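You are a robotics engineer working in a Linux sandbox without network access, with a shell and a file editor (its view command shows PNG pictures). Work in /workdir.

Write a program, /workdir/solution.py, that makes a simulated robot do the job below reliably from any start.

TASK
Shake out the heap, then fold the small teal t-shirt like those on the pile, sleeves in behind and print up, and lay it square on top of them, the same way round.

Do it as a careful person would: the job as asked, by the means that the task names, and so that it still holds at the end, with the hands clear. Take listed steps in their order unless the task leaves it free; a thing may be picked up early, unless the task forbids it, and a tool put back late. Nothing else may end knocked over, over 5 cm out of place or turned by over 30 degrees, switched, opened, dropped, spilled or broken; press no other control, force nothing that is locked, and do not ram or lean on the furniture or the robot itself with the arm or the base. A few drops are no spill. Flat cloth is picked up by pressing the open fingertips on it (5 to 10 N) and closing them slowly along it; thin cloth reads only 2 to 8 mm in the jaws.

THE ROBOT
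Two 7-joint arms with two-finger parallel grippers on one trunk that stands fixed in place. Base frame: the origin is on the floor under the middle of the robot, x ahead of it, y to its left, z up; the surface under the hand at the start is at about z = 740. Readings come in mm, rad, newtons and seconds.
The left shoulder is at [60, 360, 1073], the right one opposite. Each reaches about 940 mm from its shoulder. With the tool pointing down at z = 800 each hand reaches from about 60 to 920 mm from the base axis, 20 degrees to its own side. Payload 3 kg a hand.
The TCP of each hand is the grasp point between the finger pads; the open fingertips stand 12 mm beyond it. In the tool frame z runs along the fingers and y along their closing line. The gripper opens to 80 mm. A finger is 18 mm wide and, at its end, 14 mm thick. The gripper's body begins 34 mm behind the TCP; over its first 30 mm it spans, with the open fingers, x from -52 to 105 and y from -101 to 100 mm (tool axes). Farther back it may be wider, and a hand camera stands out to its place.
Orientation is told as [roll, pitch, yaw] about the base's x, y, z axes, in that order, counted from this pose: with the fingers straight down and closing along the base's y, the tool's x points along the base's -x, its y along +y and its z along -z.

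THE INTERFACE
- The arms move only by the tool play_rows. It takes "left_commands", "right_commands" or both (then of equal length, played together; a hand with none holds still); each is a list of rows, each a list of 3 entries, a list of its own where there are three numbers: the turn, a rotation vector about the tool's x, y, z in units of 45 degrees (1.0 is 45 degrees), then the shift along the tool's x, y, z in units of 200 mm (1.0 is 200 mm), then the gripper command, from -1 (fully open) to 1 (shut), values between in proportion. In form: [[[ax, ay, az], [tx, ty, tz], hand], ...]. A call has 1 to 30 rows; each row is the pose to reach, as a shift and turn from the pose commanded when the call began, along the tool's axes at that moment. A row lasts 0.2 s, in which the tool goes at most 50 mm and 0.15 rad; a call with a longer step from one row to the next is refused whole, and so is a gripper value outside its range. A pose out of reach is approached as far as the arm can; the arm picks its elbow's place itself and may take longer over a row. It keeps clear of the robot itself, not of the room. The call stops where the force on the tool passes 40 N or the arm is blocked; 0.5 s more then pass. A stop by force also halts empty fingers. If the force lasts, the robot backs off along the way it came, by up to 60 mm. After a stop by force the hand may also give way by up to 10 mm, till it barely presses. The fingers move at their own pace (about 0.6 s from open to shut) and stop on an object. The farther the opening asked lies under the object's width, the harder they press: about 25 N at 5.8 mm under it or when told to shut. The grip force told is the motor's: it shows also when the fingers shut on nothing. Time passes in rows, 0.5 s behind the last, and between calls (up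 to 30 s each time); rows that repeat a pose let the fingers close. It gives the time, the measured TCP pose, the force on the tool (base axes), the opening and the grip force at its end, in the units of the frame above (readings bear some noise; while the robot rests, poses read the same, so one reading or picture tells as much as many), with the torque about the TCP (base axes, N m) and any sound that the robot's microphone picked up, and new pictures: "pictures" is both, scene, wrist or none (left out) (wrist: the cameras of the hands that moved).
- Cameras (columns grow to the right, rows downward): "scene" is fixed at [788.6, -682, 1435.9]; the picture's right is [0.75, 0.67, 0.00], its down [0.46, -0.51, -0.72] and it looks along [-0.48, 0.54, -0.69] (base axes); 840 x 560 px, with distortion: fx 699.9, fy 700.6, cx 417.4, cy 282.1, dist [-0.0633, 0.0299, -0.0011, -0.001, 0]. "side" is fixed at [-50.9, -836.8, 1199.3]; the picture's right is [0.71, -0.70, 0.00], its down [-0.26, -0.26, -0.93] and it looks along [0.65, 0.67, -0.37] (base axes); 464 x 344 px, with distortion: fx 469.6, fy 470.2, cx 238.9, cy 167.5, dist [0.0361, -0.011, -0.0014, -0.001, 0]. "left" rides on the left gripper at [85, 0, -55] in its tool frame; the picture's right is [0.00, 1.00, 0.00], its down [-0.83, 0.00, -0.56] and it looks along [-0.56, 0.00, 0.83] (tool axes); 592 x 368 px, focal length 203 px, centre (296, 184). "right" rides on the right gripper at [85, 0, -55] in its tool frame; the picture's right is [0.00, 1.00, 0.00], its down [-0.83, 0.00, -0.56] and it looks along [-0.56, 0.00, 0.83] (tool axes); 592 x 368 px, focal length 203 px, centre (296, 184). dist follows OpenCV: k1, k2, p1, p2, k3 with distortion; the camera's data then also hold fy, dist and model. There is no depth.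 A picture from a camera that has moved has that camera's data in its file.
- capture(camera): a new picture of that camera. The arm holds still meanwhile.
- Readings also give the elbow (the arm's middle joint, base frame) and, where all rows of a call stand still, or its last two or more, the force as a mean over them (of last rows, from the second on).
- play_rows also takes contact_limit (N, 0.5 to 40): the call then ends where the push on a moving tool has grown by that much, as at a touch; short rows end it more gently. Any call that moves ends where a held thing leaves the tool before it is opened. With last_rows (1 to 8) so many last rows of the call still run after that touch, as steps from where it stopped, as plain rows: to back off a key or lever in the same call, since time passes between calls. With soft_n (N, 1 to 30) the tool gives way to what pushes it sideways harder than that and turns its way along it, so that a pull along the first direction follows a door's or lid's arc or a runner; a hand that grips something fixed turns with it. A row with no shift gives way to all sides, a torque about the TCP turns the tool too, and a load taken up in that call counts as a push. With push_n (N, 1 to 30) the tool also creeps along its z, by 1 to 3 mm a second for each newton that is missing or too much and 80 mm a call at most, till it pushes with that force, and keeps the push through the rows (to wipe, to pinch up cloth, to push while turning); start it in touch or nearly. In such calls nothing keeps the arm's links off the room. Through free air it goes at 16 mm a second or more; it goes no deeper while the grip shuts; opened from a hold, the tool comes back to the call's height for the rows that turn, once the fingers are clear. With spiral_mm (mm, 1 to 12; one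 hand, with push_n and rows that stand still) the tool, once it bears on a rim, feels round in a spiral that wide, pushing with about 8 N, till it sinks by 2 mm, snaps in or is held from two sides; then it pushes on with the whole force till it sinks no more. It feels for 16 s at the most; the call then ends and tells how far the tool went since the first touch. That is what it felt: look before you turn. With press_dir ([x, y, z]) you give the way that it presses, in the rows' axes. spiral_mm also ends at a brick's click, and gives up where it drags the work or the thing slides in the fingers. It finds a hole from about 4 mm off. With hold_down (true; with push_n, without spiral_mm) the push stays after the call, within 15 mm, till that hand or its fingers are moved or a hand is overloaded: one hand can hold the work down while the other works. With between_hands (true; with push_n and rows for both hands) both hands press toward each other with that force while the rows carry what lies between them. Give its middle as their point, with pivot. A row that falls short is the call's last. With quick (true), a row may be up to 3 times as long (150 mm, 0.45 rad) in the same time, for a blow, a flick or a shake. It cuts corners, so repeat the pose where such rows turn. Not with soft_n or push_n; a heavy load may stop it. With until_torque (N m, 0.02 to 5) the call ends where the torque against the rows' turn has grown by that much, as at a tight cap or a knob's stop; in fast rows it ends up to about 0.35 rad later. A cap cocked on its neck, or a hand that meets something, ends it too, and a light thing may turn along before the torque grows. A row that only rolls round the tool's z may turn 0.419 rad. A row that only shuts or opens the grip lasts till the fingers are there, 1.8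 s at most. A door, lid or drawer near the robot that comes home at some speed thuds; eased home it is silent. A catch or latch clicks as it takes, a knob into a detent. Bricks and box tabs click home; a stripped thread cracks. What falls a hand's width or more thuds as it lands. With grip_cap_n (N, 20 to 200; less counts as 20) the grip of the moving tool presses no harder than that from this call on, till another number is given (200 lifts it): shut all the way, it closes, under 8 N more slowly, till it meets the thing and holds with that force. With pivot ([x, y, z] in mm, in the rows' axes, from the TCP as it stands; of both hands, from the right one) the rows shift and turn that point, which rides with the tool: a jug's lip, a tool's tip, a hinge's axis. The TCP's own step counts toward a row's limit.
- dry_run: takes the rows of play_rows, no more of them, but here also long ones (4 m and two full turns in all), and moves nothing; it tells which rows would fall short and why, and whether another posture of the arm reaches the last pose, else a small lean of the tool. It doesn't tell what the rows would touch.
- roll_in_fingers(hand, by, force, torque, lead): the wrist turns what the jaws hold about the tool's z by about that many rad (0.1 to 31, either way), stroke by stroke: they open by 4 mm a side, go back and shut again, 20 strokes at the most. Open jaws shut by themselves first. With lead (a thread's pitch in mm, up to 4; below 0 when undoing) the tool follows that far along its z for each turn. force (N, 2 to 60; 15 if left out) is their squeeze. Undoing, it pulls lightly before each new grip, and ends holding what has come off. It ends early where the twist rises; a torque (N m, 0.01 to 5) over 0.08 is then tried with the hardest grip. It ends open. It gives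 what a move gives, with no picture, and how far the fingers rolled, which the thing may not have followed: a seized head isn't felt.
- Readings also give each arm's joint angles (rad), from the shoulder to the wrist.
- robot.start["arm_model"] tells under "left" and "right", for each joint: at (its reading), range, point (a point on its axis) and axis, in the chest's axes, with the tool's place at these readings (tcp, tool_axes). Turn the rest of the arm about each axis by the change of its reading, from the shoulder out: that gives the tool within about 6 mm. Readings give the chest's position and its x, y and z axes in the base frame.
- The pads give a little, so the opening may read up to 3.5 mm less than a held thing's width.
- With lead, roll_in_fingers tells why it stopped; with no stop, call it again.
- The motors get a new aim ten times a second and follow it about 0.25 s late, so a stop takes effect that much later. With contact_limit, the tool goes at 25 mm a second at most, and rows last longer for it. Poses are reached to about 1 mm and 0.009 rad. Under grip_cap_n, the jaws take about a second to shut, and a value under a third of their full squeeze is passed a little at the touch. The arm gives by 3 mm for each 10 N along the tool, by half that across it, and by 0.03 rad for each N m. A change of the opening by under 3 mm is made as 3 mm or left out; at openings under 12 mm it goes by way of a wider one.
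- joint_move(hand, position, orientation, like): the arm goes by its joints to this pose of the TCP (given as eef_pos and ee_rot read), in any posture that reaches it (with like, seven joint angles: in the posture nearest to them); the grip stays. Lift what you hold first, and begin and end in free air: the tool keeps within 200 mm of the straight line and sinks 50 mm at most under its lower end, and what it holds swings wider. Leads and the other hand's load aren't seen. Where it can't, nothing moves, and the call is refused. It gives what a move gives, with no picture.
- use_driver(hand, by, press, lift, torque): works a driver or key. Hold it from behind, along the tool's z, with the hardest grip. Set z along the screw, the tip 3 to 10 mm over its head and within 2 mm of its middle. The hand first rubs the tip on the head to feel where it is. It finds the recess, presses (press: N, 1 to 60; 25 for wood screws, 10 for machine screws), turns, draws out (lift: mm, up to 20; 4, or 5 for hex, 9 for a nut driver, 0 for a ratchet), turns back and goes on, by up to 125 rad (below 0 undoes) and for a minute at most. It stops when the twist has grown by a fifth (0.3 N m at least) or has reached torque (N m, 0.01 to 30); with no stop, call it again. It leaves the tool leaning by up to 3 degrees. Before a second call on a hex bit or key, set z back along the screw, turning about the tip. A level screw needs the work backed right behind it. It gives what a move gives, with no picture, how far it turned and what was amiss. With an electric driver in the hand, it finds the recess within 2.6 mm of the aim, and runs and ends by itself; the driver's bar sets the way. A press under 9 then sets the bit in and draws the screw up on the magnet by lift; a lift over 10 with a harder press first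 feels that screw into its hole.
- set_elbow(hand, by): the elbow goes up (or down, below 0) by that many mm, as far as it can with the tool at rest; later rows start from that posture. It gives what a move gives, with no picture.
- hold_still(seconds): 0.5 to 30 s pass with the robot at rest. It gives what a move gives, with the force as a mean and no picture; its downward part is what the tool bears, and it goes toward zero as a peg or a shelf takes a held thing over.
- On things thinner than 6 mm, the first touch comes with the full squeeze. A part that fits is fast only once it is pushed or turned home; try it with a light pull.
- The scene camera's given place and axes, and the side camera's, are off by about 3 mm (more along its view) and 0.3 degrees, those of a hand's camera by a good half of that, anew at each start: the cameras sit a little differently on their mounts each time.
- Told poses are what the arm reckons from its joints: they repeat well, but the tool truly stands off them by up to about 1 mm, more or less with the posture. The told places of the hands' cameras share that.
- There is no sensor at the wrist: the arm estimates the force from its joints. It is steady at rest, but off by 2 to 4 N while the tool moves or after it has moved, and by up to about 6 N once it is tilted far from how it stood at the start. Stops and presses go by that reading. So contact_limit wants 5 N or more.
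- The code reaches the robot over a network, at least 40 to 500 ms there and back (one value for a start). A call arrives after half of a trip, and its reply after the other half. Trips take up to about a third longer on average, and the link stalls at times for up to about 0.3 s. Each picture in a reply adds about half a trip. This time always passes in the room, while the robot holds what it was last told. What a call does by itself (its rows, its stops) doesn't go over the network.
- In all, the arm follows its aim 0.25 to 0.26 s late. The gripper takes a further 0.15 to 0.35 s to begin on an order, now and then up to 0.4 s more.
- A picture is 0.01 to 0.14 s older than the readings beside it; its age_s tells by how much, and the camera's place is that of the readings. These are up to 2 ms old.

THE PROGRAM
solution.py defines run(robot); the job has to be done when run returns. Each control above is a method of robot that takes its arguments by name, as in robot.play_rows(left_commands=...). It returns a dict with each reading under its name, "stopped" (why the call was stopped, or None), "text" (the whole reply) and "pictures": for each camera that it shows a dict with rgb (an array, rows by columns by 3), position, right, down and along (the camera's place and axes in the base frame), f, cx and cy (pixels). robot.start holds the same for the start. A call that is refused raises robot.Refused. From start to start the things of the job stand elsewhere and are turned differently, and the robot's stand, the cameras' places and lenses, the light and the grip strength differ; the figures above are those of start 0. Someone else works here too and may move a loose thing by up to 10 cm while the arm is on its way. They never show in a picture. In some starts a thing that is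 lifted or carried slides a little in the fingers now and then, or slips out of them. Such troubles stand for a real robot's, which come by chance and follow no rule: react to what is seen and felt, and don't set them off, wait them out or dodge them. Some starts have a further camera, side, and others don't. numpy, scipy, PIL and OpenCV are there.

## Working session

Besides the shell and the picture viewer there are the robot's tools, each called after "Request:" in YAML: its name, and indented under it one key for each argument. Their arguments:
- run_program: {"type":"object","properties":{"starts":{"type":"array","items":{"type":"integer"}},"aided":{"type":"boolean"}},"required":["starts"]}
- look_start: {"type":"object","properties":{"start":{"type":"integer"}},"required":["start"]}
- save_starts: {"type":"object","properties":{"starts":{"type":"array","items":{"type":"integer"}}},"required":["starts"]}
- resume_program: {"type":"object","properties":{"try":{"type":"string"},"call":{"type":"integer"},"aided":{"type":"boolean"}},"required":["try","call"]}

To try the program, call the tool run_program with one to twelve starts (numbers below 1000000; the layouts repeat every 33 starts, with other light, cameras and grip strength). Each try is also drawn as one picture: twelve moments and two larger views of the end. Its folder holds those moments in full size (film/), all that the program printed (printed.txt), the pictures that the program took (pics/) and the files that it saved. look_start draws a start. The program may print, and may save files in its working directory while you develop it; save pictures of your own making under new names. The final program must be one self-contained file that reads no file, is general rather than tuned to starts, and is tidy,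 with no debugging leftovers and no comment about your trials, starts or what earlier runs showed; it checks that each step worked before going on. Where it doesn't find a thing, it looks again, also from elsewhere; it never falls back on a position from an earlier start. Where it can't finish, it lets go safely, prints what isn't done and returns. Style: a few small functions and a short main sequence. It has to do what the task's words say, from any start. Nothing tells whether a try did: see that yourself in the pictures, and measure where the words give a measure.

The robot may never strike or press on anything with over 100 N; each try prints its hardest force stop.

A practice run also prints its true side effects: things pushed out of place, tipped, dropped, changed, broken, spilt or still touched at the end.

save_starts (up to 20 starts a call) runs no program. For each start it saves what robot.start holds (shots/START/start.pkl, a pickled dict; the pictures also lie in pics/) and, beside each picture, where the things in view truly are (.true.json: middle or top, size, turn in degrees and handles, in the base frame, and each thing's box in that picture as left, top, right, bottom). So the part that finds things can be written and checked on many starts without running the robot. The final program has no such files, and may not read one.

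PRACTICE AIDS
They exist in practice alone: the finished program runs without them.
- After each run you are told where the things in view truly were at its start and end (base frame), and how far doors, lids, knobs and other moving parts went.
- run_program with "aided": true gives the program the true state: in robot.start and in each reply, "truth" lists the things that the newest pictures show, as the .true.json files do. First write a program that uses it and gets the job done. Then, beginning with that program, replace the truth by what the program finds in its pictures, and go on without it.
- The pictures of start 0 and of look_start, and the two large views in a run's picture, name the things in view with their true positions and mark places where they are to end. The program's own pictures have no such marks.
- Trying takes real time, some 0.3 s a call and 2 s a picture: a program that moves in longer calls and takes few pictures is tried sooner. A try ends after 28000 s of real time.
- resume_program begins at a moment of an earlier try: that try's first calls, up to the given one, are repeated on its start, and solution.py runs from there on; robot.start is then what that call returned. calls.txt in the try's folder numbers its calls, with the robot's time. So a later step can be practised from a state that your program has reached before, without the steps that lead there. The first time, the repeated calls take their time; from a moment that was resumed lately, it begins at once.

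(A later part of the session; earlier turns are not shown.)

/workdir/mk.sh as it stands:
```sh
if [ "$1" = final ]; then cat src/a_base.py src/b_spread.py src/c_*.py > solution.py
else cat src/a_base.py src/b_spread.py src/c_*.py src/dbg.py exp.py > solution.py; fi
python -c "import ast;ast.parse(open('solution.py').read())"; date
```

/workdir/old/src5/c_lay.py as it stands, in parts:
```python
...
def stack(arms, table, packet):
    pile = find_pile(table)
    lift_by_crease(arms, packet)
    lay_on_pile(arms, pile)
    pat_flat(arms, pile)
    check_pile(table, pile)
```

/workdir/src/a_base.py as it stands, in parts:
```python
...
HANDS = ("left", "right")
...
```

View /workdir/tmp/a.png

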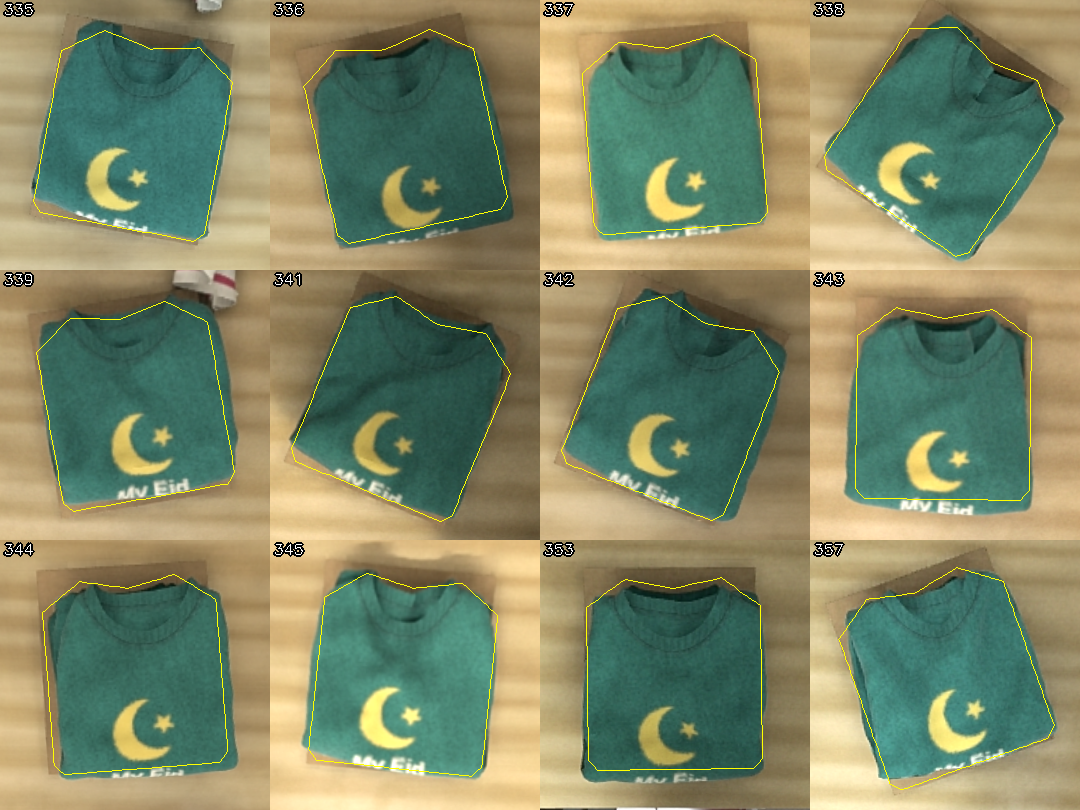

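```bash
cd /workdir && python - <<'E'
def calls(r):
    L=[l.split() for l in open('runs/'+r+'/calls.txt') if l[0].isdigit()]
    t=[0]+[float(l[1]) for l in L]
    return [(int(l[0]),l[3][0],round(t[i+1]-t[i],1)) for i,l in enumerate(L)]
for r in ('108_start335','108_start338','108_start357'):
    c=calls(r); print(r,' '.join(f"{n}{k}{d}" for n,k,d in c if k=='c' or 66<n<118))
E
```

```text
108_start335 3c0.0 6c0.1 8c0.1 11c0.1 12c0.1 14c0.1 15c0.1 29c0.0 44c0.0 57c0.0 67j3.4 68j3.3 69p1.5 70c0.1 71j3.9 72j3.3 73p1.4 74p7.1 75p2.0 76p1.3 77p3.4 78p1.6 79p1.5 80p1.6 81j2.8 82j3.2 83p1.6 84c0.0 85j3.7 86j3.9 87p1.2 88c0.0 89j2.5 90p2.0 91p3.2 92p2.3 93p5.8 94p3.6 95p2.5 96j2.6 97p1.7 98p1.9 99p1.8 100p1.9 101p1.7 102p2.0 103p1.7 104p1.9 105p1.8 106p1.9 107p1.7 108p2.0 109p1.5 110p2.0 111p1.7 112p1.9 113p1.0 114j1.9 115p1.1 116c0.1 117p1.2
108_start338 3c0.1 6c0.1 8c0.0 11c0.1 12c0.1 14c0.0 15c0.2 29c0.1 44c0.1 57c0.1 67j2.7 68j3.0 69p1.8 70c0.1 71j4.0 72j2.5 73p1.4 74p6.4 75p2.0 76p1.3 77p3.7 78p6.2 79p1.8 80p1.8 81j2.3 82j3.3 83p1.6 84c0.1 85j3.7 86j2.2 87p1.6 88c0.1 89j2.2 90p2.0 91p3.5 92p2.4 93p6.6 94p3.7 95p2.6 96j3.0 97p1.2 98p2.0 99p1.7 100p2.0 101p1.7 102p2.0 103p1.8 104p2.0 105p1.7 106p2.0 107p1.7 108p2.0 109p1.4 110p2.0 111p1.8 112p2.0 113p1.0 114j1.7 115p1.2 116c0.1 117p1.3
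108_start357 3c0.0 6c0.1 8c0.0 11c0.1 12c0.1 14c0.1 15c0.1 29c0.1 44c0.0 57c0.1 67j1.9 68j2.1 69p1.5 70c0.1 71j4.0 72j2.7 73p1.5 74p6.6 75p2.1 76p1.5 77p3.6 78p1.5 79p1.6 80p1.6 81j2.6 82j2.9 83p1.8 84c0.0 85j2.9 86j1.6 87p1.4 88c0.0 89j2.6 90p1.9 91p2.8 92p2.3 93p5.0 94p3.9 95p2.8 96j3.5 97p1.7 98p1.9 99p1.7 100p2.0 101p1.5 102p2.0 103p1.7 104p2.0 105p1.8 106p1.9 107p1.6 108p2.0 109p1.3 110p2.0 111p1.6 112p1.9 113p1.0 114j2.0 115p1.3 116c0.1 117j2.0 124c0.1
```

```bash
cd /workdir && cat > solution.py <<'E'
def run(robot):
    r=robot.start
    print(r['stopped'])
    for h in ('left','right'): print(h,r[h+'_eef_pos'],r[h+'_ee_rot'],r[h+'_contact_force'])
E
```

```text
(no output)
```

Request:
resume_program:
  try: "108_start338"
  call: 74

```text
start 338: the program ran to its end; ended at 156 s after 0 calls; force stops 0; side effects: none; picture: runs/109_start338/film.png
truly, at the start (base frame, mm): small teal t-shirt middle [468.0, -481.0, 774.0], its own corners (two of the hem, then the upper outer ends) [[564.0, -445.0, 743.0], [471.0, -446.0, 741.0], [396.0, -412.0, 744.0], [506.0, -575.0, 741.0]], the middle of its top edge [376.0, -526.0, 751.0], 23% lying open; folded teal t-shirt middle [424.0, -776.0, 774.0], turned -122.0 degrees; folded teal t-shirt middle [426.0, -772.0, 754.0], turned -125.0 degrees; shirt board middle [431.0, -776.0, 742.0], turned -124.0 degrees; wooden greeting tag middle [774.0, 65.0, 769.0], turned -90.0 degrees
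truly, at the end (base frame, mm): small teal t-shirt middle [462.0, -119.0, 747.0], its own corners (two of the hem, then the upper outer ends) [[269.0, -146.0, 751.0], [279.0, -75.0, 753.0], [556.0, -141.0, 754.0], [520.0, -130.0, 758.0]], the middle of its top edge [638.0, -130.0, 742.0], 58% lying open
None
left [316.5, -33.3, 797.5] [0.0, -0.251, -1.597] [-0.2, -0.2, -0.6]
right [311.5, -196.4, 797.5] [0.051, -0.215, 1.531] [0.3, 0.5, -1.4]
```

Request:
resume_program:
  try: "108_start357"
  call: 74

```text
start 357: the program ran to its end; ended at 161 s after 0 calls; force stops 0; side effects: none; picture: runs/110_start357/film.png
truly, at the start (base frame, mm): small teal t-shirt middle [470.0, -83.0, 774.0], its own corners (two of the hem, then the upper outer ends) [[571.0, -72.0, 743.0], [482.0, -50.0, 741.0], [417.0, 1.0, 744.0], [483.0, -184.0, 741.0]], the middle of its top edge [369.0, -104.0, 751.0], 23% lying open; folded teal t-shirt middle [425.0, -349.0, 774.0], turned -69.0 degrees; folded teal t-shirt middle [427.0, -338.0, 754.0], turned -72.0 degrees; shirt board middle [428.0, -343.0, 742.0], turned -70.0 degrees; flowered tea towel middle [804.0, -441.0, 760.0], its own corners [[924.0, -444.0, 741.0], [842.0, -388.0, 741.0], [688.0, -488.0, 741.0], [773.0, -387.0, 769.0]], 17% lying open; gift tray middle [872.0, 215.0, 755.0], turned -90.0 degrees
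truly, at the end (base frame, mm): small teal t-shirt middle [467.0, 87.0, 746.0], its own corners (two of the hem, then the upper outer ends) [[273.0, 47.0, 754.0], [276.0, 141.0, 756.0], [550.0, 64.0, 754.0], [564.0, 107.0, 765.0]], the middle of its top edge [643.0, 84.0, 742.0], 59% lying open; folded teal t-shirt middle [427.0, -338.0, 754.0], turned -72.0 degrees; shirt board middle [428.0, -343.0, 742.0], turned -70.0 degrees; folded teal t-shirt middle [425.0, -349.0, 774.0], turned -69.0 degrees
None
left [316.9, 171.6, 797.6] [0.004, -0.242, -1.599] [-0.3, -0.3, 1.4]
right [314.0, 8.1, 798.3] [-0.002, -0.25, 1.548] [0.5, -4.0, -1.8]
```

```bash
cd /workdir && sh mk.sh final && cmp solution.py old/solution_108.py && echo restored
```

```text
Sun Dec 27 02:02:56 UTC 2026
restored
```

```bash
cd /workdir && cat > exp.py <<'E'
import inspect
_run=run
@guarded
def run(robot):
    class R:
        start=robot.start; Refused=robot.Refused
        def __getattr__(s,k): return getattr(robot,k)
        def play_rows(s,**a):
            o=robot.play_rows(**a)
            if o['stopped'] and 'as was asked' not in o['stopped']:
                print('   in',[(f.function,f.lineno) for f in inspect.stack()[2:5]],[(np.round(o[h+'_eef_pos']).tolist(),np.round(o[h+'_contact_force']).tolist()) for h in HANDS])
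            return o
    _run(R())
E
sh mk.sh
```

```text
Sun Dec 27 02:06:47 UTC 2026
```

Request:
run_program:
  starts: [338,357,344]
  aided: true

```text
start 338: the program ran to its end; ended at 261 s after 119 calls; force stops 0; side effects: none; picture: runs/111_start338/film.png
truly, at the start (base frame, mm): small teal t-shirt middle [468.0, -481.0, 774.0], its own corners (two of the hem, then the upper outer ends) [[564.0, -445.0, 743.0], [471.0, -446.0, 741.0], [396.0, -412.0, 744.0], [506.0, -575.0, 741.0]], the middle of its top edge [376.0, -526.0, 751.0], 23% lying open; folded teal t-shirt middle [424.0, -776.0, 774.0], turned -122.0 degrees; folded teal t-shirt middle [426.0, -772.0, 754.0], turned -125.0 degrees; shirt board middle [431.0, -776.0, 742.0], turned -124.0 degrees; wooden greeting tag middle [774.0, 65.0, 769.0], turned -90.0 degrees
truly, at the end (base frame, mm): small teal t-shirt middle [409.0, -772.0, 796.0], its own corners (two of the hem, then the upper outer ends) [[516.0, -802.0, 791.0], [453.0, -878.0, 789.0], [418.0, -755.0, 802.0], [387.0, -792.0, 796.0]], the middle of its top edge [483.0, -837.0, 787.0], 28% lying open; folded teal t-shirt middle [425.0, -777.0, 774.0], turned -122.0 degrees; folded teal t-shirt middle [426.0, -772.0, 754.0], turned -125.0 degrees; shirt board middle [431.0, -776.0, 742.0], turned -124.0 degrees
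[3] z856 [29] z768 [44] z760 [57] z769 [70] z769 [84] z775 [116] z819

start 357: the program ran to its end; ended at 242 s after 119 calls; force stops 0; side effects: none; picture: runs/111_start357/film.png
truly, at the start (base frame, mm): small teal t-shirt middle [470.0, -83.0, 774.0], its own corners (two of the hem, then the upper outer ends) [[571.0, -72.0, 743.0], [482.0, -50.0, 741.0], [417.0, 1.0, 744.0], [483.0, -184.0, 741.0]], the middle of its top edge [369.0, -104.0, 751.0], 23% lying open; folded teal t-shirt middle [425.0, -349.0, 774.0], turned -69.0 degrees; folded teal t-shirt middle [427.0, -338.0, 754.0], turned -72.0 degrees; shirt board middle [428.0, -343.0, 742.0], turned -70.0 degrees; flowered tea towel middle [804.0, -441.0, 760.0], its own corners [[924.0, -444.0, 741.0], [842.0, -388.0, 741.0], [688.0, -488.0, 741.0], [773.0, -387.0, 769.0]], 17% lying open; gift tray middle [872.0, 215.0, 755.0], turned -90.0 degrees
truly, at the end (base frame, mm): small teal t-shirt middle [414.0, -356.0, 796.0], its own corners (two of the hem, then the upper outer ends) [[494.0, -296.0, 791.0], [525.0, -373.0, 794.0], [412.0, -321.0, 799.0], [422.0, -391.0, 795.0]], the middle of its top edge [512.0, -333.0, 789.0], 28% lying open; folded teal t-shirt middle [425.0, -349.0, 774.0], turned -69.0 degrees; folded teal t-shirt middle [427.0, -338.0, 754.0], turned -71.0 degrees; shirt board middle [428.0, -344.0, 742.0], turned -70.0 degrees
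[3] z856 [29] z762 [44] z760 [57] z763 [70] z780 [84] z775 [116] z814

start 344: the program ran to its end; ended at 307 s after 164 calls; force stops 0; side effects: none; picture: runs/111_start344/film.png
truly, at the start (base frame, mm): small teal t-shirt middle [566.0, -187.0, 774.0], its own corners (two of the hem, then the upper outer ends) [[664.0, -159.0, 743.0], [572.0, -152.0, 741.0], [500.0, -112.0, 744.0], [598.0, -283.0, 746.0]], the middle of its top edge [470.0, -224.0, 751.0], 23% lying open; folded teal t-shirt middle [543.0, -388.0, 775.0], turned -86.0 degrees; folded teal t-shirt middle [548.0, -381.0, 754.0], turned -88.0 degrees; shirt board middle [548.0, -384.0, 742.0], turned -87.0 degrees; gift tray middle [922.0, 115.0, 755.0], turned -90.0 degrees
truly, at the end (base frame, mm): small teal t-shirt middle [538.0, -398.0, 796.0], its own corners (two of the hem, then the upper outer ends) [[626.0, -361.0, 787.0], [636.0, -444.0, 786.0], [543.0, -362.0, 797.0], [543.0, -435.0, 792.0]], the middle of its top edge [638.0, -399.0, 793.0], 28% lying open; folded teal t-shirt middle [539.0, -394.0, 774.0], turned -85.0 degrees; folded teal t-shirt middle [546.0, -384.0, 754.0], turned -88.0 degrees; shirt board middle [548.0, -383.0, 742.0], turned -87.0 degrees
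[4] z856 [55] z779 [74] z765 [89] z755 [102] z769 [115] z769 [129] z774 [161] z815
```

```bash
cd /workdir && python - <<'E'
def calls(r):
    L=[l.split() for l in open('runs/'+r+'/calls.txt') if l[0].isdigit()]
    t=[0]+[float(l[1]) for l in L]
    return [(int(l[0]),l[3][0],round(t[i+1]-t[i],1)) for i,l in enumerate(L)]
for s in ('338','357','344'):
    a,b=calls('108_start'+s),calls('111_start'+s)
    print(s,[(x[0],x[1]+y[1],x[2],y[2]) for x,y in zip(a,b) if abs(x[2]-y[2])>0.35][:14])
print(calls('108_start357')[112:])
E
cat > solution.py <<'E'
def run(robot):
    r=robot.start
    print(r['stopped'])
    for h in ('left','right'): print(h,r[h+'_eef_pos'],r[h+'_ee_rot'],r[h+'_contact_force'])
E
```

```text
338 [(38, 'pp', 1.7, 6.2), (39, 'pp', 2.2, 1.6), (42, 'jj', 4.3, 3.6), (49, 'pp', 5.8, 1.4), (51, 'pp', 1.6, 6.2), (62, 'pp', 1.3, 2.8), (65, 'pp', 1.3, 2.1), (67, 'jj', 2.7, 3.7), (69, 'pp', 1.8, 1.4), (91, 'pp', 3.5, 4.4), (97, 'pp', 1.2, 2.0), (99, 'pp', 1.7, 2.3), (103, 'pp', 1.8, 2.3), (111, 'pp', 1.8, 2.3)]
357 [(7, 'jj', 1.9, 2.4), (9, 'jj', 4.0, 4.7), (18, 'pp', 3.7, 4.3), (19, 'pp', 3.8, 4.5), (23, 'pp', 6.6, 2.0), (38, 'pp', 6.2, 1.6), (41, 'jj', 3.4, 2.6), (47, 'pp', 2.1, 3.0), (48, 'pp', 1.8, 2.5), (49, 'pp', 5.8, 2.1), (50, 'pp', 2.6, 3.4), (51, 'pp', 1.7, 6.1), (56, 'pp', 1.7, 1.2), (62, 'pp', 2.5, 1.3)]
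344 [(20, 'pp', 1.7, 1.2), (48, 'pp', 1.0, 2.0), (49, 'pp', 1.4, 4.8), (50, 'pp', 4.9, 6.3), (51, 'pp', 6.2, 1.4), (52, 'pj', 1.4, 2.6), (53, 'jj', 2.4, 1.7), (55, 'pc', 1.4, 0.0), (56, 'cp', 0.1, 1.5), (57, 'pc', 2.2, 0.1), (58, 'cp', 0.1, 1.5), (59, 'pc', 1.6, 0.1), (61, 'cp', 0.2, 2.2), (62, 'pp', 2.2, 3.0)]
[(113, 'p', 1.0), (114, 'j', 2.0), (115, 'p', 1.3), (116, 'c', 0.1), (117, 'j', 2.0), (118, 'p', 1.4), (119, 'p', 3.1), (120, 'p', 1.8), (121, 'p', 1.3), (122, 'j', 2.0), (123, 'p', 1.2), (124, 'c', 0.1), (125, 'p', 1.2), (126, 'p', 1.2), (127, 'j', 1.6)]
```

Request:
resume_program:
  try: "108_start338"
  call: 95

```text
start 338: the program ran to its end; ended at 210 s after 0 calls; force stops 1, the hardest at 40 N; side effects: none; picture: runs/112_start338/film.png
truly, at the start (base frame, mm): small teal t-shirt middle [468.0, -481.0, 774.0], its own corners (two of the hem, then the upper outer ends) [[564.0, -445.0, 743.0], [471.0, -446.0, 741.0], [396.0, -412.0, 744.0], [506.0, -575.0, 741.0]], the middle of its top edge [376.0, -526.0, 751.0], 23% lying open; folded teal t-shirt middle [424.0, -776.0, 774.0], turned -122.0 degrees; folded teal t-shirt middle [426.0, -772.0, 754.0], turned -125.0 degrees; shirt board middle [431.0, -776.0, 742.0], turned -124.0 degrees; wooden greeting tag middle [774.0, 65.0, 769.0], turned -90.0 degrees
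truly, at the end (base frame, mm): small teal t-shirt middle [413.0, -774.0, 800.0], its own corners (two of the hem, then the upper outer ends) [[528.0, -802.0, 791.0], [463.0, -869.0, 794.0], [434.0, -764.0, 811.0], [395.0, -750.0, 790.0]], the middle of its top edge [492.0, -812.0, 790.0], 26% lying open; folded teal t-shirt middle [424.0, -776.0, 774.0], turned -122.0 degrees; folded teal t-shirt middle [426.0, -772.0, 754.0], turned -125.0 degrees; shirt board middle [431.0, -776.0, 742.0], turned -124.0 degrees
None
left [399.9, 308.4, 1030.0] [-0.002, 0.005, 0.0] [-0.1, -1.2, 0.0]
right [348.5, -724.8, 887.6] [0.491, -0.011, -2.164] [0.9, 0.8, -1.5]
```

Request:
resume_program:
  try: "108_start338"
  call: 90

```text
start 338: the program ran to its end; ended at 192 s after 0 calls; force stops 1, the hardest at 40 N; side effects: eid tee is still touched; picture: runs/113_start338/film.png
truly, at the start (base frame, mm): small teal t-shirt middle [468.0, -481.0, 774.0], its own corners (two of the hem, then the upper outer ends) [[564.0, -445.0, 743.0], [471.0, -446.0, 741.0], [396.0, -412.0, 744.0], [506.0, -575.0, 741.0]], the middle of its top edge [376.0, -526.0, 751.0], 23% lying open; folded teal t-shirt middle [424.0, -776.0, 774.0], turned -122.0 degrees; folded teal t-shirt middle [426.0, -772.0, 754.0], turned -125.0 degrees; shirt board middle [431.0, -776.0, 742.0], turned -124.0 degrees; wooden greeting tag middle [774.0, 65.0, 769.0], turned -90.0 degrees
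truly, at the end (base frame, mm): small teal t-shirt middle [543.0, -122.0, 751.0], its own corners (two of the hem, then the upper outer ends) [[652.0, -174.0, 742.0], [652.0, -83.0, 743.0], [548.0, -145.0, 749.0], [517.0, -129.0, 746.0]], the middle of its top edge [629.0, -134.0, 742.0], 29% lying open; gift tray middle [877.0, -184.0, 755.0], turned -90.0 degrees
None
left [399.9, 308.7, 1030.0] [-0.002, 0.003, 0.0] [0.0, -0.6, -1.0]
right [481.9, -120.3, 760.8] [-0.003, -0.004, 1.51] [-1.5, -0.8, 3.8]
```

Request:
resume_program:
  try: "108_start338"
  call: 75

```text
start 338: the program ran to its end; ended at 158 s after 0 calls; force stops 0; side effects: eid tee is still touched; picture: runs/114_start338/film.png
truly, at the start (base frame, mm): small teal t-shirt middle [468.0, -481.0, 774.0], its own corners (two of the hem, then the upper outer ends) [[564.0, -445.0, 743.0], [471.0, -446.0, 741.0], [396.0, -412.0, 744.0], [506.0, -575.0, 741.0]], the middle of its top edge [376.0, -526.0, 751.0], 23% lying open; folded teal t-shirt middle [424.0, -776.0, 774.0], turned -122.0 degrees; folded teal t-shirt middle [426.0, -772.0, 754.0], turned -125.0 degrees; shirt board middle [431.0, -776.0, 742.0], turned -124.0 degrees; wooden greeting tag middle [774.0, 65.0, 769.0], turned -90.0 degrees
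truly, at the end (base frame, mm): small teal t-shirt middle [462.0, -119.0, 747.0], its own corners (two of the hem, then the upper outer ends) [[269.0, -146.0, 751.0], [279.0, -75.0, 752.0], [556.0, -141.0, 754.0], [520.0, -130.0, 758.0]], the middle of its top edge [638.0, -130.0, 742.0], 58% lying open
None
left [273.8, -39.3, 756.9] [0.061, -0.281, -1.597] [0.0, -0.5, 2.5]
right [263.5, -184.5, 759.1] [0.112, -0.11, 1.506] [-1.4, 0.2, 5.4]
```

Request:
resume_program:
  try: "108_start338"
  call: 77

```text
start 338: the program ran to its end; ended at 163 s after 0 calls; force stops 1, the hardest at 40 N; side effects: eid tee is still touched; picture: runs/115_start338/film.png
truly, at the start (base frame, mm): small teal t-shirt middle [468.0, -481.0, 774.0], its own corners (two of the hem, then the upper outer ends) [[564.0, -445.0, 743.0], [471.0, -446.0, 741.0], [396.0, -412.0, 744.0], [506.0, -575.0, 741.0]], the middle of its top edge [376.0, -526.0, 751.0], 23% lying open; folded teal t-shirt middle [424.0, -776.0, 774.0], turned -122.0 degrees; folded teal t-shirt middle [426.0, -772.0, 754.0], turned -125.0 degrees; shirt board middle [431.0, -776.0, 742.0], turned -124.0 degrees; wooden greeting tag middle [774.0, 65.0, 769.0], turned -90.0 degrees
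truly, at the end (base frame, mm): small teal t-shirt middle [543.0, -122.0, 753.0], its own corners (two of the hem, then the upper outer ends) [[646.0, -177.0, 769.0], [642.0, -81.0, 772.0], [548.0, -145.0, 752.0], [518.0, -133.0, 761.0]], the middle of its top edge [629.0, -134.0, 742.0], 27% lying open; gift tray middle [876.0, -185.0, 755.0], turned -90.0 degrees; posy board middle [872.0, 65.0, 756.0], turned -90.0 degrees; cream basket middle [882.0, -495.0, 785.0], turned -90.0 degrees
stopped in row 14 (right hand): the force on the tool passed its limit at 40 N (the readings are from after the stop); the commanded pose is now the measured one
left [636.3, -47.1, 777.0] [-0.402, -0.283, -1.599] [0.0, -0.1, 0.4]
right [633.1, -200.1, 776.4] [0.407, -0.273, 1.538] [0.0, -0.2, -0.9]
```

```bash
cd /workdir && sh mk.sh final && cmp solution.py old/solution_108.py && echo restored && grep -n "print(\|open(\|truth" solution.py
```

```text
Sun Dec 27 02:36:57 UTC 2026
restored
933:            print(f"The {hand} hand is not parked: {trouble}.")
944:        print(f"Not done: the shirt is not neatly folded on the pile, as {trouble}.")
```

Request:
run_program:
  starts: [346,347,348,349,350,351,352,354,355,356,358,359]

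```text
start 346: the program ran to its end; ended at 292 s after 122 calls; force stops 0; side effects: none; picture: runs/116_start346/film.png
truly, at the start (base frame, mm): small teal t-shirt middle [737.0, -220.0, 774.0], its own corners (two of the hem, then the upper outer ends) [[824.0, -166.0, 743.0], [733.0, -185.0, 741.0], [653.0, -166.0, 744.0], [793.0, -305.0, 741.0]], the middle of its top edge [655.0, -282.0, 751.0], 23% lying open; folded teal t-shirt middle [700.0, -492.0, 774.0], turned -66.0 degrees; folded teal t-shirt middle [701.0, -482.0, 754.0], turned -68.0 degrees; shirt board middle [703.0, -487.0, 742.0], turned -67.0 degrees
truly, at the end (base frame, mm): small teal t-shirt middle [686.0, -502.0, 797.0], its own corners (two of the hem, then the upper outer ends) [[772.0, -444.0, 794.0], [780.0, -507.0, 795.0], [690.0, -467.0, 800.0], [676.0, -533.0, 796.0]], the middle of its top edge [776.0, -465.0, 787.0], 27% lying open; folded teal t-shirt middle [700.0, -492.0, 774.0], turned -66.0 degrees; folded teal t-shirt middle [701.0, -482.0, 754.0], turned -68.0 degrees; shirt board middle [703.0, -487.0, 742.0], turned -67.0 degrees

start 347: the program ran to its end; ended at 251 s after 119 calls; force stops 0; side effects: none; picture: runs/116_start347/film.png
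truly, at the start (base frame, mm): small teal t-shirt middle [400.0, -168.0, 774.0], its own corners (two of the hem, then the upper outer ends) [[492.0, -125.0, 743.0], [400.0, -132.0, 741.0], [323.0, -104.0, 744.0], [444.0, -259.0, 741.0]], the middle of its top edge [310.0, -219.0, 751.0], 23% lying open; folded teal t-shirt middle [499.0, -430.0, 774.0], turned -82.0 degrees; folded teal t-shirt middle [504.0, -421.0, 754.0], turned -84.0 degrees; shirt board middle [503.0, -426.0, 742.0], turned -83.0 degrees; gift tray middle [872.0, 115.0, 755.0], turned -90.0 degrees; cream basket middle [882.0, -195.0, 785.0], turned -90.0 degrees
truly, at the end (base frame, mm): small teal t-shirt middle [491.0, -436.0, 796.0], its own corners (two of the hem, then the upper outer ends) [[586.0, -391.0, 790.0], [597.0, -478.0, 796.0], [497.0, -412.0, 794.0], [493.0, -472.0, 794.0]], the middle of its top edge [587.0, -429.0, 801.0], 28% lying open; folded teal t-shirt middle [499.0, -430.0, 774.0], turned -82.0 degrees; folded teal t-shirt middle [504.0, -421.0, 754.0], turned -84.0 degrees; shirt board middle [503.0, -426.0, 742.0], turned -83.0 degrees

start 348: the program ran to its end; ended at 260 s after 122 calls; force stops 0; side effects: none; picture: runs/116_start348/film.png
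truly, at the start (base frame, mm): small teal t-shirt middle [693.0, -97.0, 774.0], its own corners (two of the hem, then the upper outer ends) [[789.0, -63.0, 743.0], [696.0, -62.0, 741.0], [622.0, -26.0, 744.0], [729.0, -192.0, 741.0]], the middle of its top edge [599.0, -140.0, 751.0], 23% lying open
truly, at the end (base frame, mm): small teal t-shirt middle [814.0, -379.0, 797.0], its own corners (two of the hem, then the upper outer ends) [[929.0, -373.0, 794.0], [886.0, -439.0, 786.0], [808.0, -372.0, 808.0], [808.0, -413.0, 790.0]], the middle of its top edge [901.0, -408.0, 809.0], 28% lying open

start 349: the program ran to its end; ended at 268 s after 119 calls; force stops 0; side effects: none; picture: runs/116_start349/film.png
truly, at the start (base frame, mm): small teal t-shirt middle [644.0, -130.0, 774.0], its own corners (two of the hem, then the upper outer ends) [[735.0, -83.0, 743.0], [643.0, -94.0, 741.0], [565.0, -69.0, 744.0], [692.0, -219.0, 741.0]], the middle of its top edge [557.0, -185.0, 751.0], 23% lying open; folded teal t-shirt middle [611.0, -417.0, 774.0], turned -120.0 degrees; folded teal t-shirt middle [613.0, -413.0, 754.0], turned -122.0 degrees; shirt board middle [617.0, -416.0, 742.0], turned -121.0 degrees
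truly, at the end (base frame, mm): small teal t-shirt middle [597.0, -409.0, 796.0], its own corners (two of the hem, then the upper outer ends) [[704.0, -429.0, 797.0], [653.0, -503.0, 800.0], [597.0, -387.0, 798.0], [579.0, -436.0, 791.0]], the middle of its top edge [679.0, -461.0, 791.0], 28% lying open; folded teal t-shirt middle [611.0, -417.0, 774.0], turned -120.0 degrees; folded teal t-shirt middle [613.0, -413.0, 754.0], turned -122.0 degrees; shirt board middle [617.0, -416.0, 742.0], turned -121.0 degrees

start 350: the program ran to its end; ended at 300 s after 130 calls; force stops 0; side effects: none; picture: runs/116_start350/film.png
truly, at the start (base frame, mm): small teal t-shirt middle [630.0, -130.0, 774.0], its own corners (two of the hem, then the upper outer ends) [[715.0, -74.0, 743.0], [625.0, -95.0, 741.0], [545.0, -78.0, 744.0], [687.0, -214.0, 741.0]], the middle of its top edge [549.0, -194.0, 751.0], 23% lying open; folded teal t-shirt middle [679.0, -405.0, 774.0], turned -101.0 degrees; folded teal t-shirt middle [683.0, -401.0, 754.0], turned -104.0 degrees; shirt board middle [684.0, -402.0, 742.0], turned -102.0 degrees
truly, at the end (base frame, mm): small teal t-shirt middle [666.0, -403.0, 796.0], its own corners (two of the hem, then the upper outer ends) [[791.0, -388.0, 797.0], [751.0, -478.0, 797.0], [672.0, -380.0, 799.0], [669.0, -435.0, 791.0]], the middle of its top edge [743.0, -428.0, 798.0], 28% lying open; folded teal t-shirt middle [679.0, -405.0, 774.0], turned -101.0 degrees; folded teal t-shirt middle [683.0, -401.0, 754.0], turned -104.0 degrees; shirt board middle [684.0, -402.0, 742.0], turned -102.0 degrees

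start 351: the program ran to its end; ended at 269 s after 121 calls; force stops 0; side effects: none; picture: runs/116_start351/film.png
truly, at the start (base frame, mm): small teal t-shirt middle [508.0, -84.0, 774.0], its own corners (two of the hem, then the upper outer ends) [[595.0, -30.0, 743.0], [504.0, -49.0, 741.0], [424.0, -30.0, 744.0], [564.0, -169.0, 741.0]], the middle of its top edge [426.0, -146.0, 751.0], 23% lying open; folded teal t-shirt middle [576.0, -337.0, 774.0], turned -94.0 degrees; folded teal t-shirt middle [581.0, -332.0, 754.0], turned -96.0 degrees; shirt board middle [581.0, -333.0, 742.0], turned -95.0 degrees; wooden greeting tag middle [874.0, 465.0, 769.0], turned -90.0 degrees
truly, at the end (base frame, mm): small teal t-shirt middle [561.0, -332.0, 797.0], its own corners (two of the hem, then the upper outer ends) [[660.0, -305.0, 795.0], [652.0, -356.0, 792.0], [579.0, -300.0, 800.0], [556.0, -372.0, 795.0]], the middle of its top edge [658.0, -354.0, 799.0], 26% lying open; folded teal t-shirt middle [576.0, -337.0, 774.0], turned -94.0 degrees; folded teal t-shirt middle [581.0, -332.0, 754.0], turned -96.0 degrees; shirt board middle [581.0, -333.0, 742.0], turned -95.0 degrees

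start 352: the program ran to its end; ended at 290 s after 138 calls; force stops 0; side effects: none; picture: runs/116_start352/film.png
truly, at the start (base frame, mm): small teal t-shirt middle [505.0, -82.0, 774.0], its own corners (two of the hem, then the upper outer ends) [[589.0, -24.0, 743.0], [499.0, -47.0, 741.0], [418.0, -32.0, 744.0], [564.0, -165.0, 741.0]], the middle of its top edge [425.0, -147.0, 751.0], 23% lying open; folded teal t-shirt middle [510.0, -351.0, 774.0], turned -104.0 degrees; folded teal t-shirt middle [515.0, -348.0, 754.0], turned -106.0 degrees; shirt board middle [516.0, -349.0, 742.0], turned -105.0 degrees; gift tray middle [872.0, 215.0, 755.0], turned -90.0 degrees; wooden greeting tag middle [774.0, 465.0, 769.0], turned -90.0 degrees; cream basket middle [882.0, -95.0, 785.0], turned -90.0 degrees
truly, at the end (base frame, mm): small teal t-shirt middle [496.0, -346.0, 797.0], its own corners (two of the hem, then the upper outer ends) [[604.0, -326.0, 791.0], [572.0, -408.0, 796.0], [505.0, -319.0, 799.0], [476.0, -378.0, 792.0]], the middle of its top edge [590.0, -368.0, 789.0], 27% lying open; folded teal t-shirt middle [505.0, -352.0, 774.0], turned -104.0 degrees; folded teal t-shirt middle [510.0, -349.0, 754.0], turned -106.0 degrees; shirt board middle [513.0, -349.0, 742.0], turned -105.0 degrees

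start 354: the program ran to its end; ended at 273 s after 119 calls; force stops 0; side effects: none; picture: runs/116_start354/film.png
truly, at the start (base frame, mm): small teal t-shirt middle [647.0, -108.0, 774.0], its own corners (two of the hem, then the upper outer ends) [[742.0, -71.0, 743.0], [650.0, -73.0, 741.0], [574.0, -40.0, 744.0], [686.0, -202.0, 741.0]], the middle of its top edge [555.0, -154.0, 751.0], 24% lying open; folded teal t-shirt middle [596.0, -381.0, 774.0], turned -80.0 degrees; folded teal t-shirt middle [601.0, -372.0, 754.0], turned -82.0 degrees; shirt board middle [600.0, -376.0, 742.0], turned -81.0 degrees
truly, at the end (base frame, mm): small teal t-shirt middle [594.0, -387.0, 797.0], its own corners (two of the hem, then the upper outer ends) [[691.0, -322.0, 795.0], [686.0, -399.0, 791.0], [604.0, -353.0, 804.0], [597.0, -420.0, 794.0]], the middle of its top edge [685.0, -382.0, 810.0], 27% lying open; folded teal t-shirt middle [596.0, -381.0, 774.0], turned -80.0 degrees; folded teal t-shirt middle [601.0, -372.0, 754.0], turned -82.0 degrees; shirt board middle [600.0, -376.0, 742.0], turned -81.0 degrees

start 355: the program ran to its end; ended at 273 s after 120 calls; force stops 0; side effects: none; picture: runs/116_start355/film.png
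truly, at the start (base frame, mm): small teal t-shirt middle [677.0, -170.0, 774.0], its own corners (two of the hem, then the upper outer ends) [[770.0, -128.0, 743.0], [677.0, -134.0, 741.0], [600.0, -106.0, 744.0], [720.0, -261.0, 741.0]], the middle of its top edge [587.0, -221.0, 751.0], 23% lying open; folded teal t-shirt middle [648.0, -491.0, 774.0], turned -71.0 degrees; folded teal t-shirt middle [651.0, -481.0, 754.0], turned -74.0 degrees; shirt board middle [652.0, -486.0, 742.0], turned -73.0 degrees
truly, at the end (base frame, mm): small teal t-shirt middle [638.0, -494.0, 796.0], its own corners (two of the hem, then the upper outer ends) [[720.0, -439.0, 790.0], [753.0, -520.0, 792.0], [624.0, -481.0, 802.0], [642.0, -519.0, 793.0]], the middle of its top edge [732.0, -468.0, 791.0], 28% lying open; folded teal t-shirt middle [648.0, -491.0, 774.0], turned -71.0 degrees; folded teal t-shirt middle [651.0, -481.0, 754.0], turned -74.0 degrees; shirt board middle [652.0, -486.0, 742.0], turned -73.0 degrees

start 356: the program ran to its end; ended at 273 s after 121 calls; force stops 0; side effects: none; picture: runs/116_start356/film.png
truly, at the start (base frame, mm): small teal t-shirt middle [528.0, -339.0, 774.0], its own corners (two of the hem, then the upper outer ends) [[626.0, -311.0, 743.0], [534.0, -304.0, 741.0], [462.0, -264.0, 744.0], [558.0, -436.0, 741.0]], the middle of its top edge [432.0, -376.0, 751.0], 23% lying open; folded teal t-shirt middle [480.0, -607.0, 774.0], turned -57.0 degrees; folded teal t-shirt middle [480.0, -602.0, 754.0], turned -59.0 degrees; shirt board middle [482.0, -601.0, 742.0], turned -58.0 degrees
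truly, at the end (base frame, mm): small teal t-shirt middle [471.0, -619.0, 796.0], its own corners (two of the hem, then the upper outer ends) [[532.0, -521.0, 791.0], [586.0, -603.0, 793.0], [460.0, -600.0, 799.0], [492.0, -647.0, 794.0]], the middle of its top edge [558.0, -578.0, 797.0], 28% lying open; folded teal t-shirt middle [480.0, -607.0, 774.0], turned -57.0 degrees; folded teal t-shirt middle [480.0, -602.0, 754.0], turned -59.0 degrees; shirt board middle [482.0, -601.0, 742.0], turned -58.0 degrees

start 358: the program ran to its end; ended at 301 s after 119 calls; force stops 0; side effects: none; picture: runs/116_start358/film.png
truly, at the start (base frame, mm): small teal t-shirt middle [494.0, -58.0, 774.0], its own corners (two of the hem, then the upper outer ends) [[593.0, -34.0, 743.0], [501.0, -23.0, 741.0], [430.0, 19.0, 744.0], [520.0, -156.0, 741.0]], the middle of its top edge [396.0, -92.0, 751.0], 23% lying open; folded teal t-shirt middle [601.0, -353.0, 774.0], turned -73.0 degrees; folded teal t-shirt middle [604.0, -342.0, 754.0], turned -75.0 degrees; shirt board middle [605.0, -348.0, 742.0], turned -74.0 degrees
truly, at the end (base frame, mm): small teal t-shirt middle [586.0, -361.0, 796.0], its own corners (two of the hem, then the upper outer ends) [[676.0, -290.0, 795.0], [699.0, -379.0, 790.0], [579.0, -329.0, 797.0], [595.0, -393.0, 790.0]], the middle of its top edge [679.0, -341.0, 796.0], 28% lying open; folded teal t-shirt middle [602.0, -353.0, 774.0], turned -73.0 degrees; folded teal t-shirt middle [605.0, -342.0, 754.0], turned -75.0 degrees; shirt board middle [605.0, -348.0, 742.0], turned -74.0 degrees

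start 359: the program ran to its end; ended at 274 s after 119 calls; force stops 0; side effects: none; picture: runs/116_start359/film.png
truly, at the start (base frame, mm): small teal t-shirt middle [540.0, -131.0, 774.0], its own corners (two of the hem, then the upper outer ends) [[634.0, -91.0, 743.0], [541.0, -95.0, 741.0], [465.0, -65.0, 744.0], [581.0, -224.0, 741.0]], the middle of its top edge [449.0, -179.0, 751.0], 23% lying open; folded teal t-shirt middle [493.0, -361.0, 774.0], turned -79.0 degrees; folded teal t-shirt middle [498.0, -352.0, 754.0], turned -81.0 degrees; shirt board middle [497.0, -357.0, 742.0], turned -80.0 degrees
truly, at the end (base frame, mm): small teal t-shirt middle [491.0, -353.0, 796.0], its own corners (two of the hem, then the upper outer ends) [[582.0, -287.0, 788.0], [591.0, -368.0, 789.0], [496.0, -329.0, 799.0], [510.0, -393.0, 795.0]], the middle of its top edge [588.0, -323.0, 786.0], 27% lying open; folded teal t-shirt middle [493.0, -361.0, 774.0], turned -79.0 degrees; folded teal t-shirt middle [498.0, -352.0, 754.0], turned -81.0 degrees; shirt board middle [497.0, -357.0, 742.0], turned -80.0 degrees
```

```bash
cd /workdir && cmp solution.py old/solution_108.py && echo same && python ends.py 116; cat runs/116_*/printed.txt
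```

```text
same
346 16 looks 5 2 ext [-103.  -93.] [91. 85.] moon [3. 5.]
347 17 looks 5 2 ext [-95. -99.] [102.  91.] moon [7. 4.]
348 18 looks 5 2 ext [-98. -96.] [108.  89.] moon [14. 10.]
349 19 looks 5 2 ext [-103.  -96.] [100.  91.] moon [-3.  3.]
350 20 looks 6 2 ext [-99. -97.] [108.  93.] moon [-5.  7.]
351 21 looks 5 2 ext [-101.  -84.] [99. 92.] moon [5. 5.]
352 22 looks 6 3 ext [-104.  -90.] [92. 87.] moon [7. 3.]
354 24 looks 5 2 ext [-90. -98.] [108.  88.] moon [16.  1.]
355 25 looks 5 2 ext [-96. -94.] [100.  92.] moon [4. 4.]
356 26 looks 5 2 ext [-100.  -98.] [94. 85.] moon [ 1. -6.]
358 28 looks 5 2 ext [-104.  -98.] [92. 91.] moon [-4. -1.]
359 29 looks 5 2 ext [-89. -81.] [111.  94.] moon [15. 13.]
```

View /workdir/tmp/a.png

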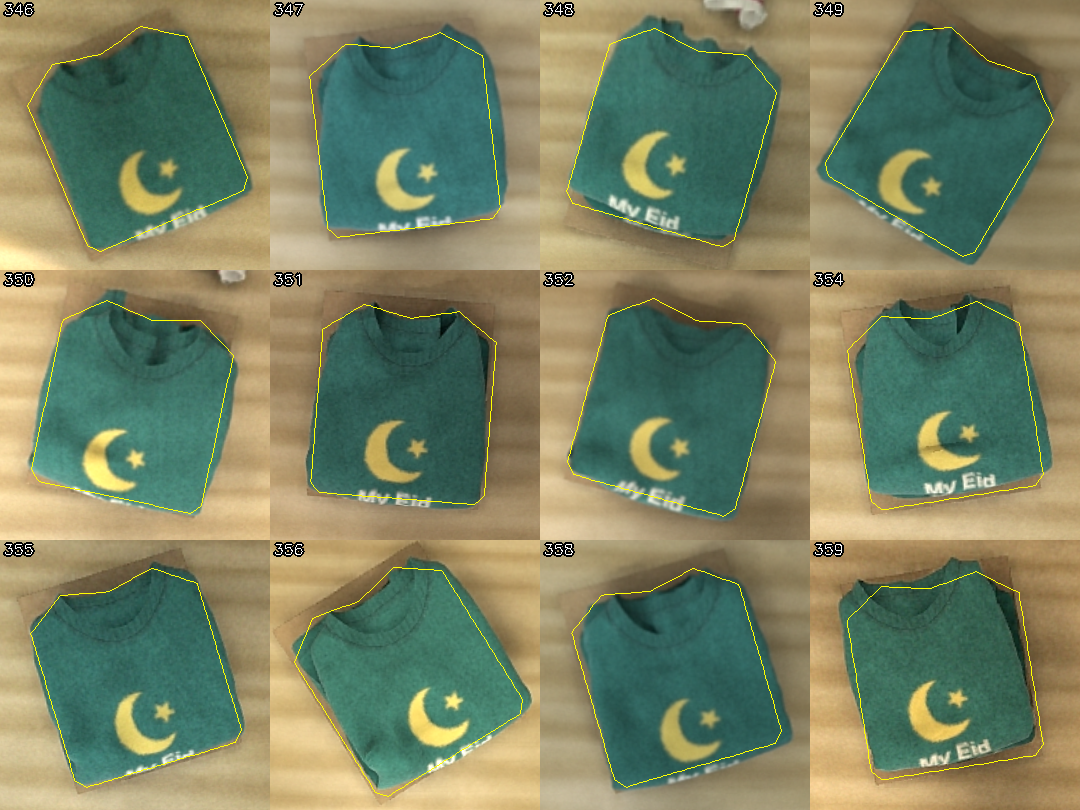

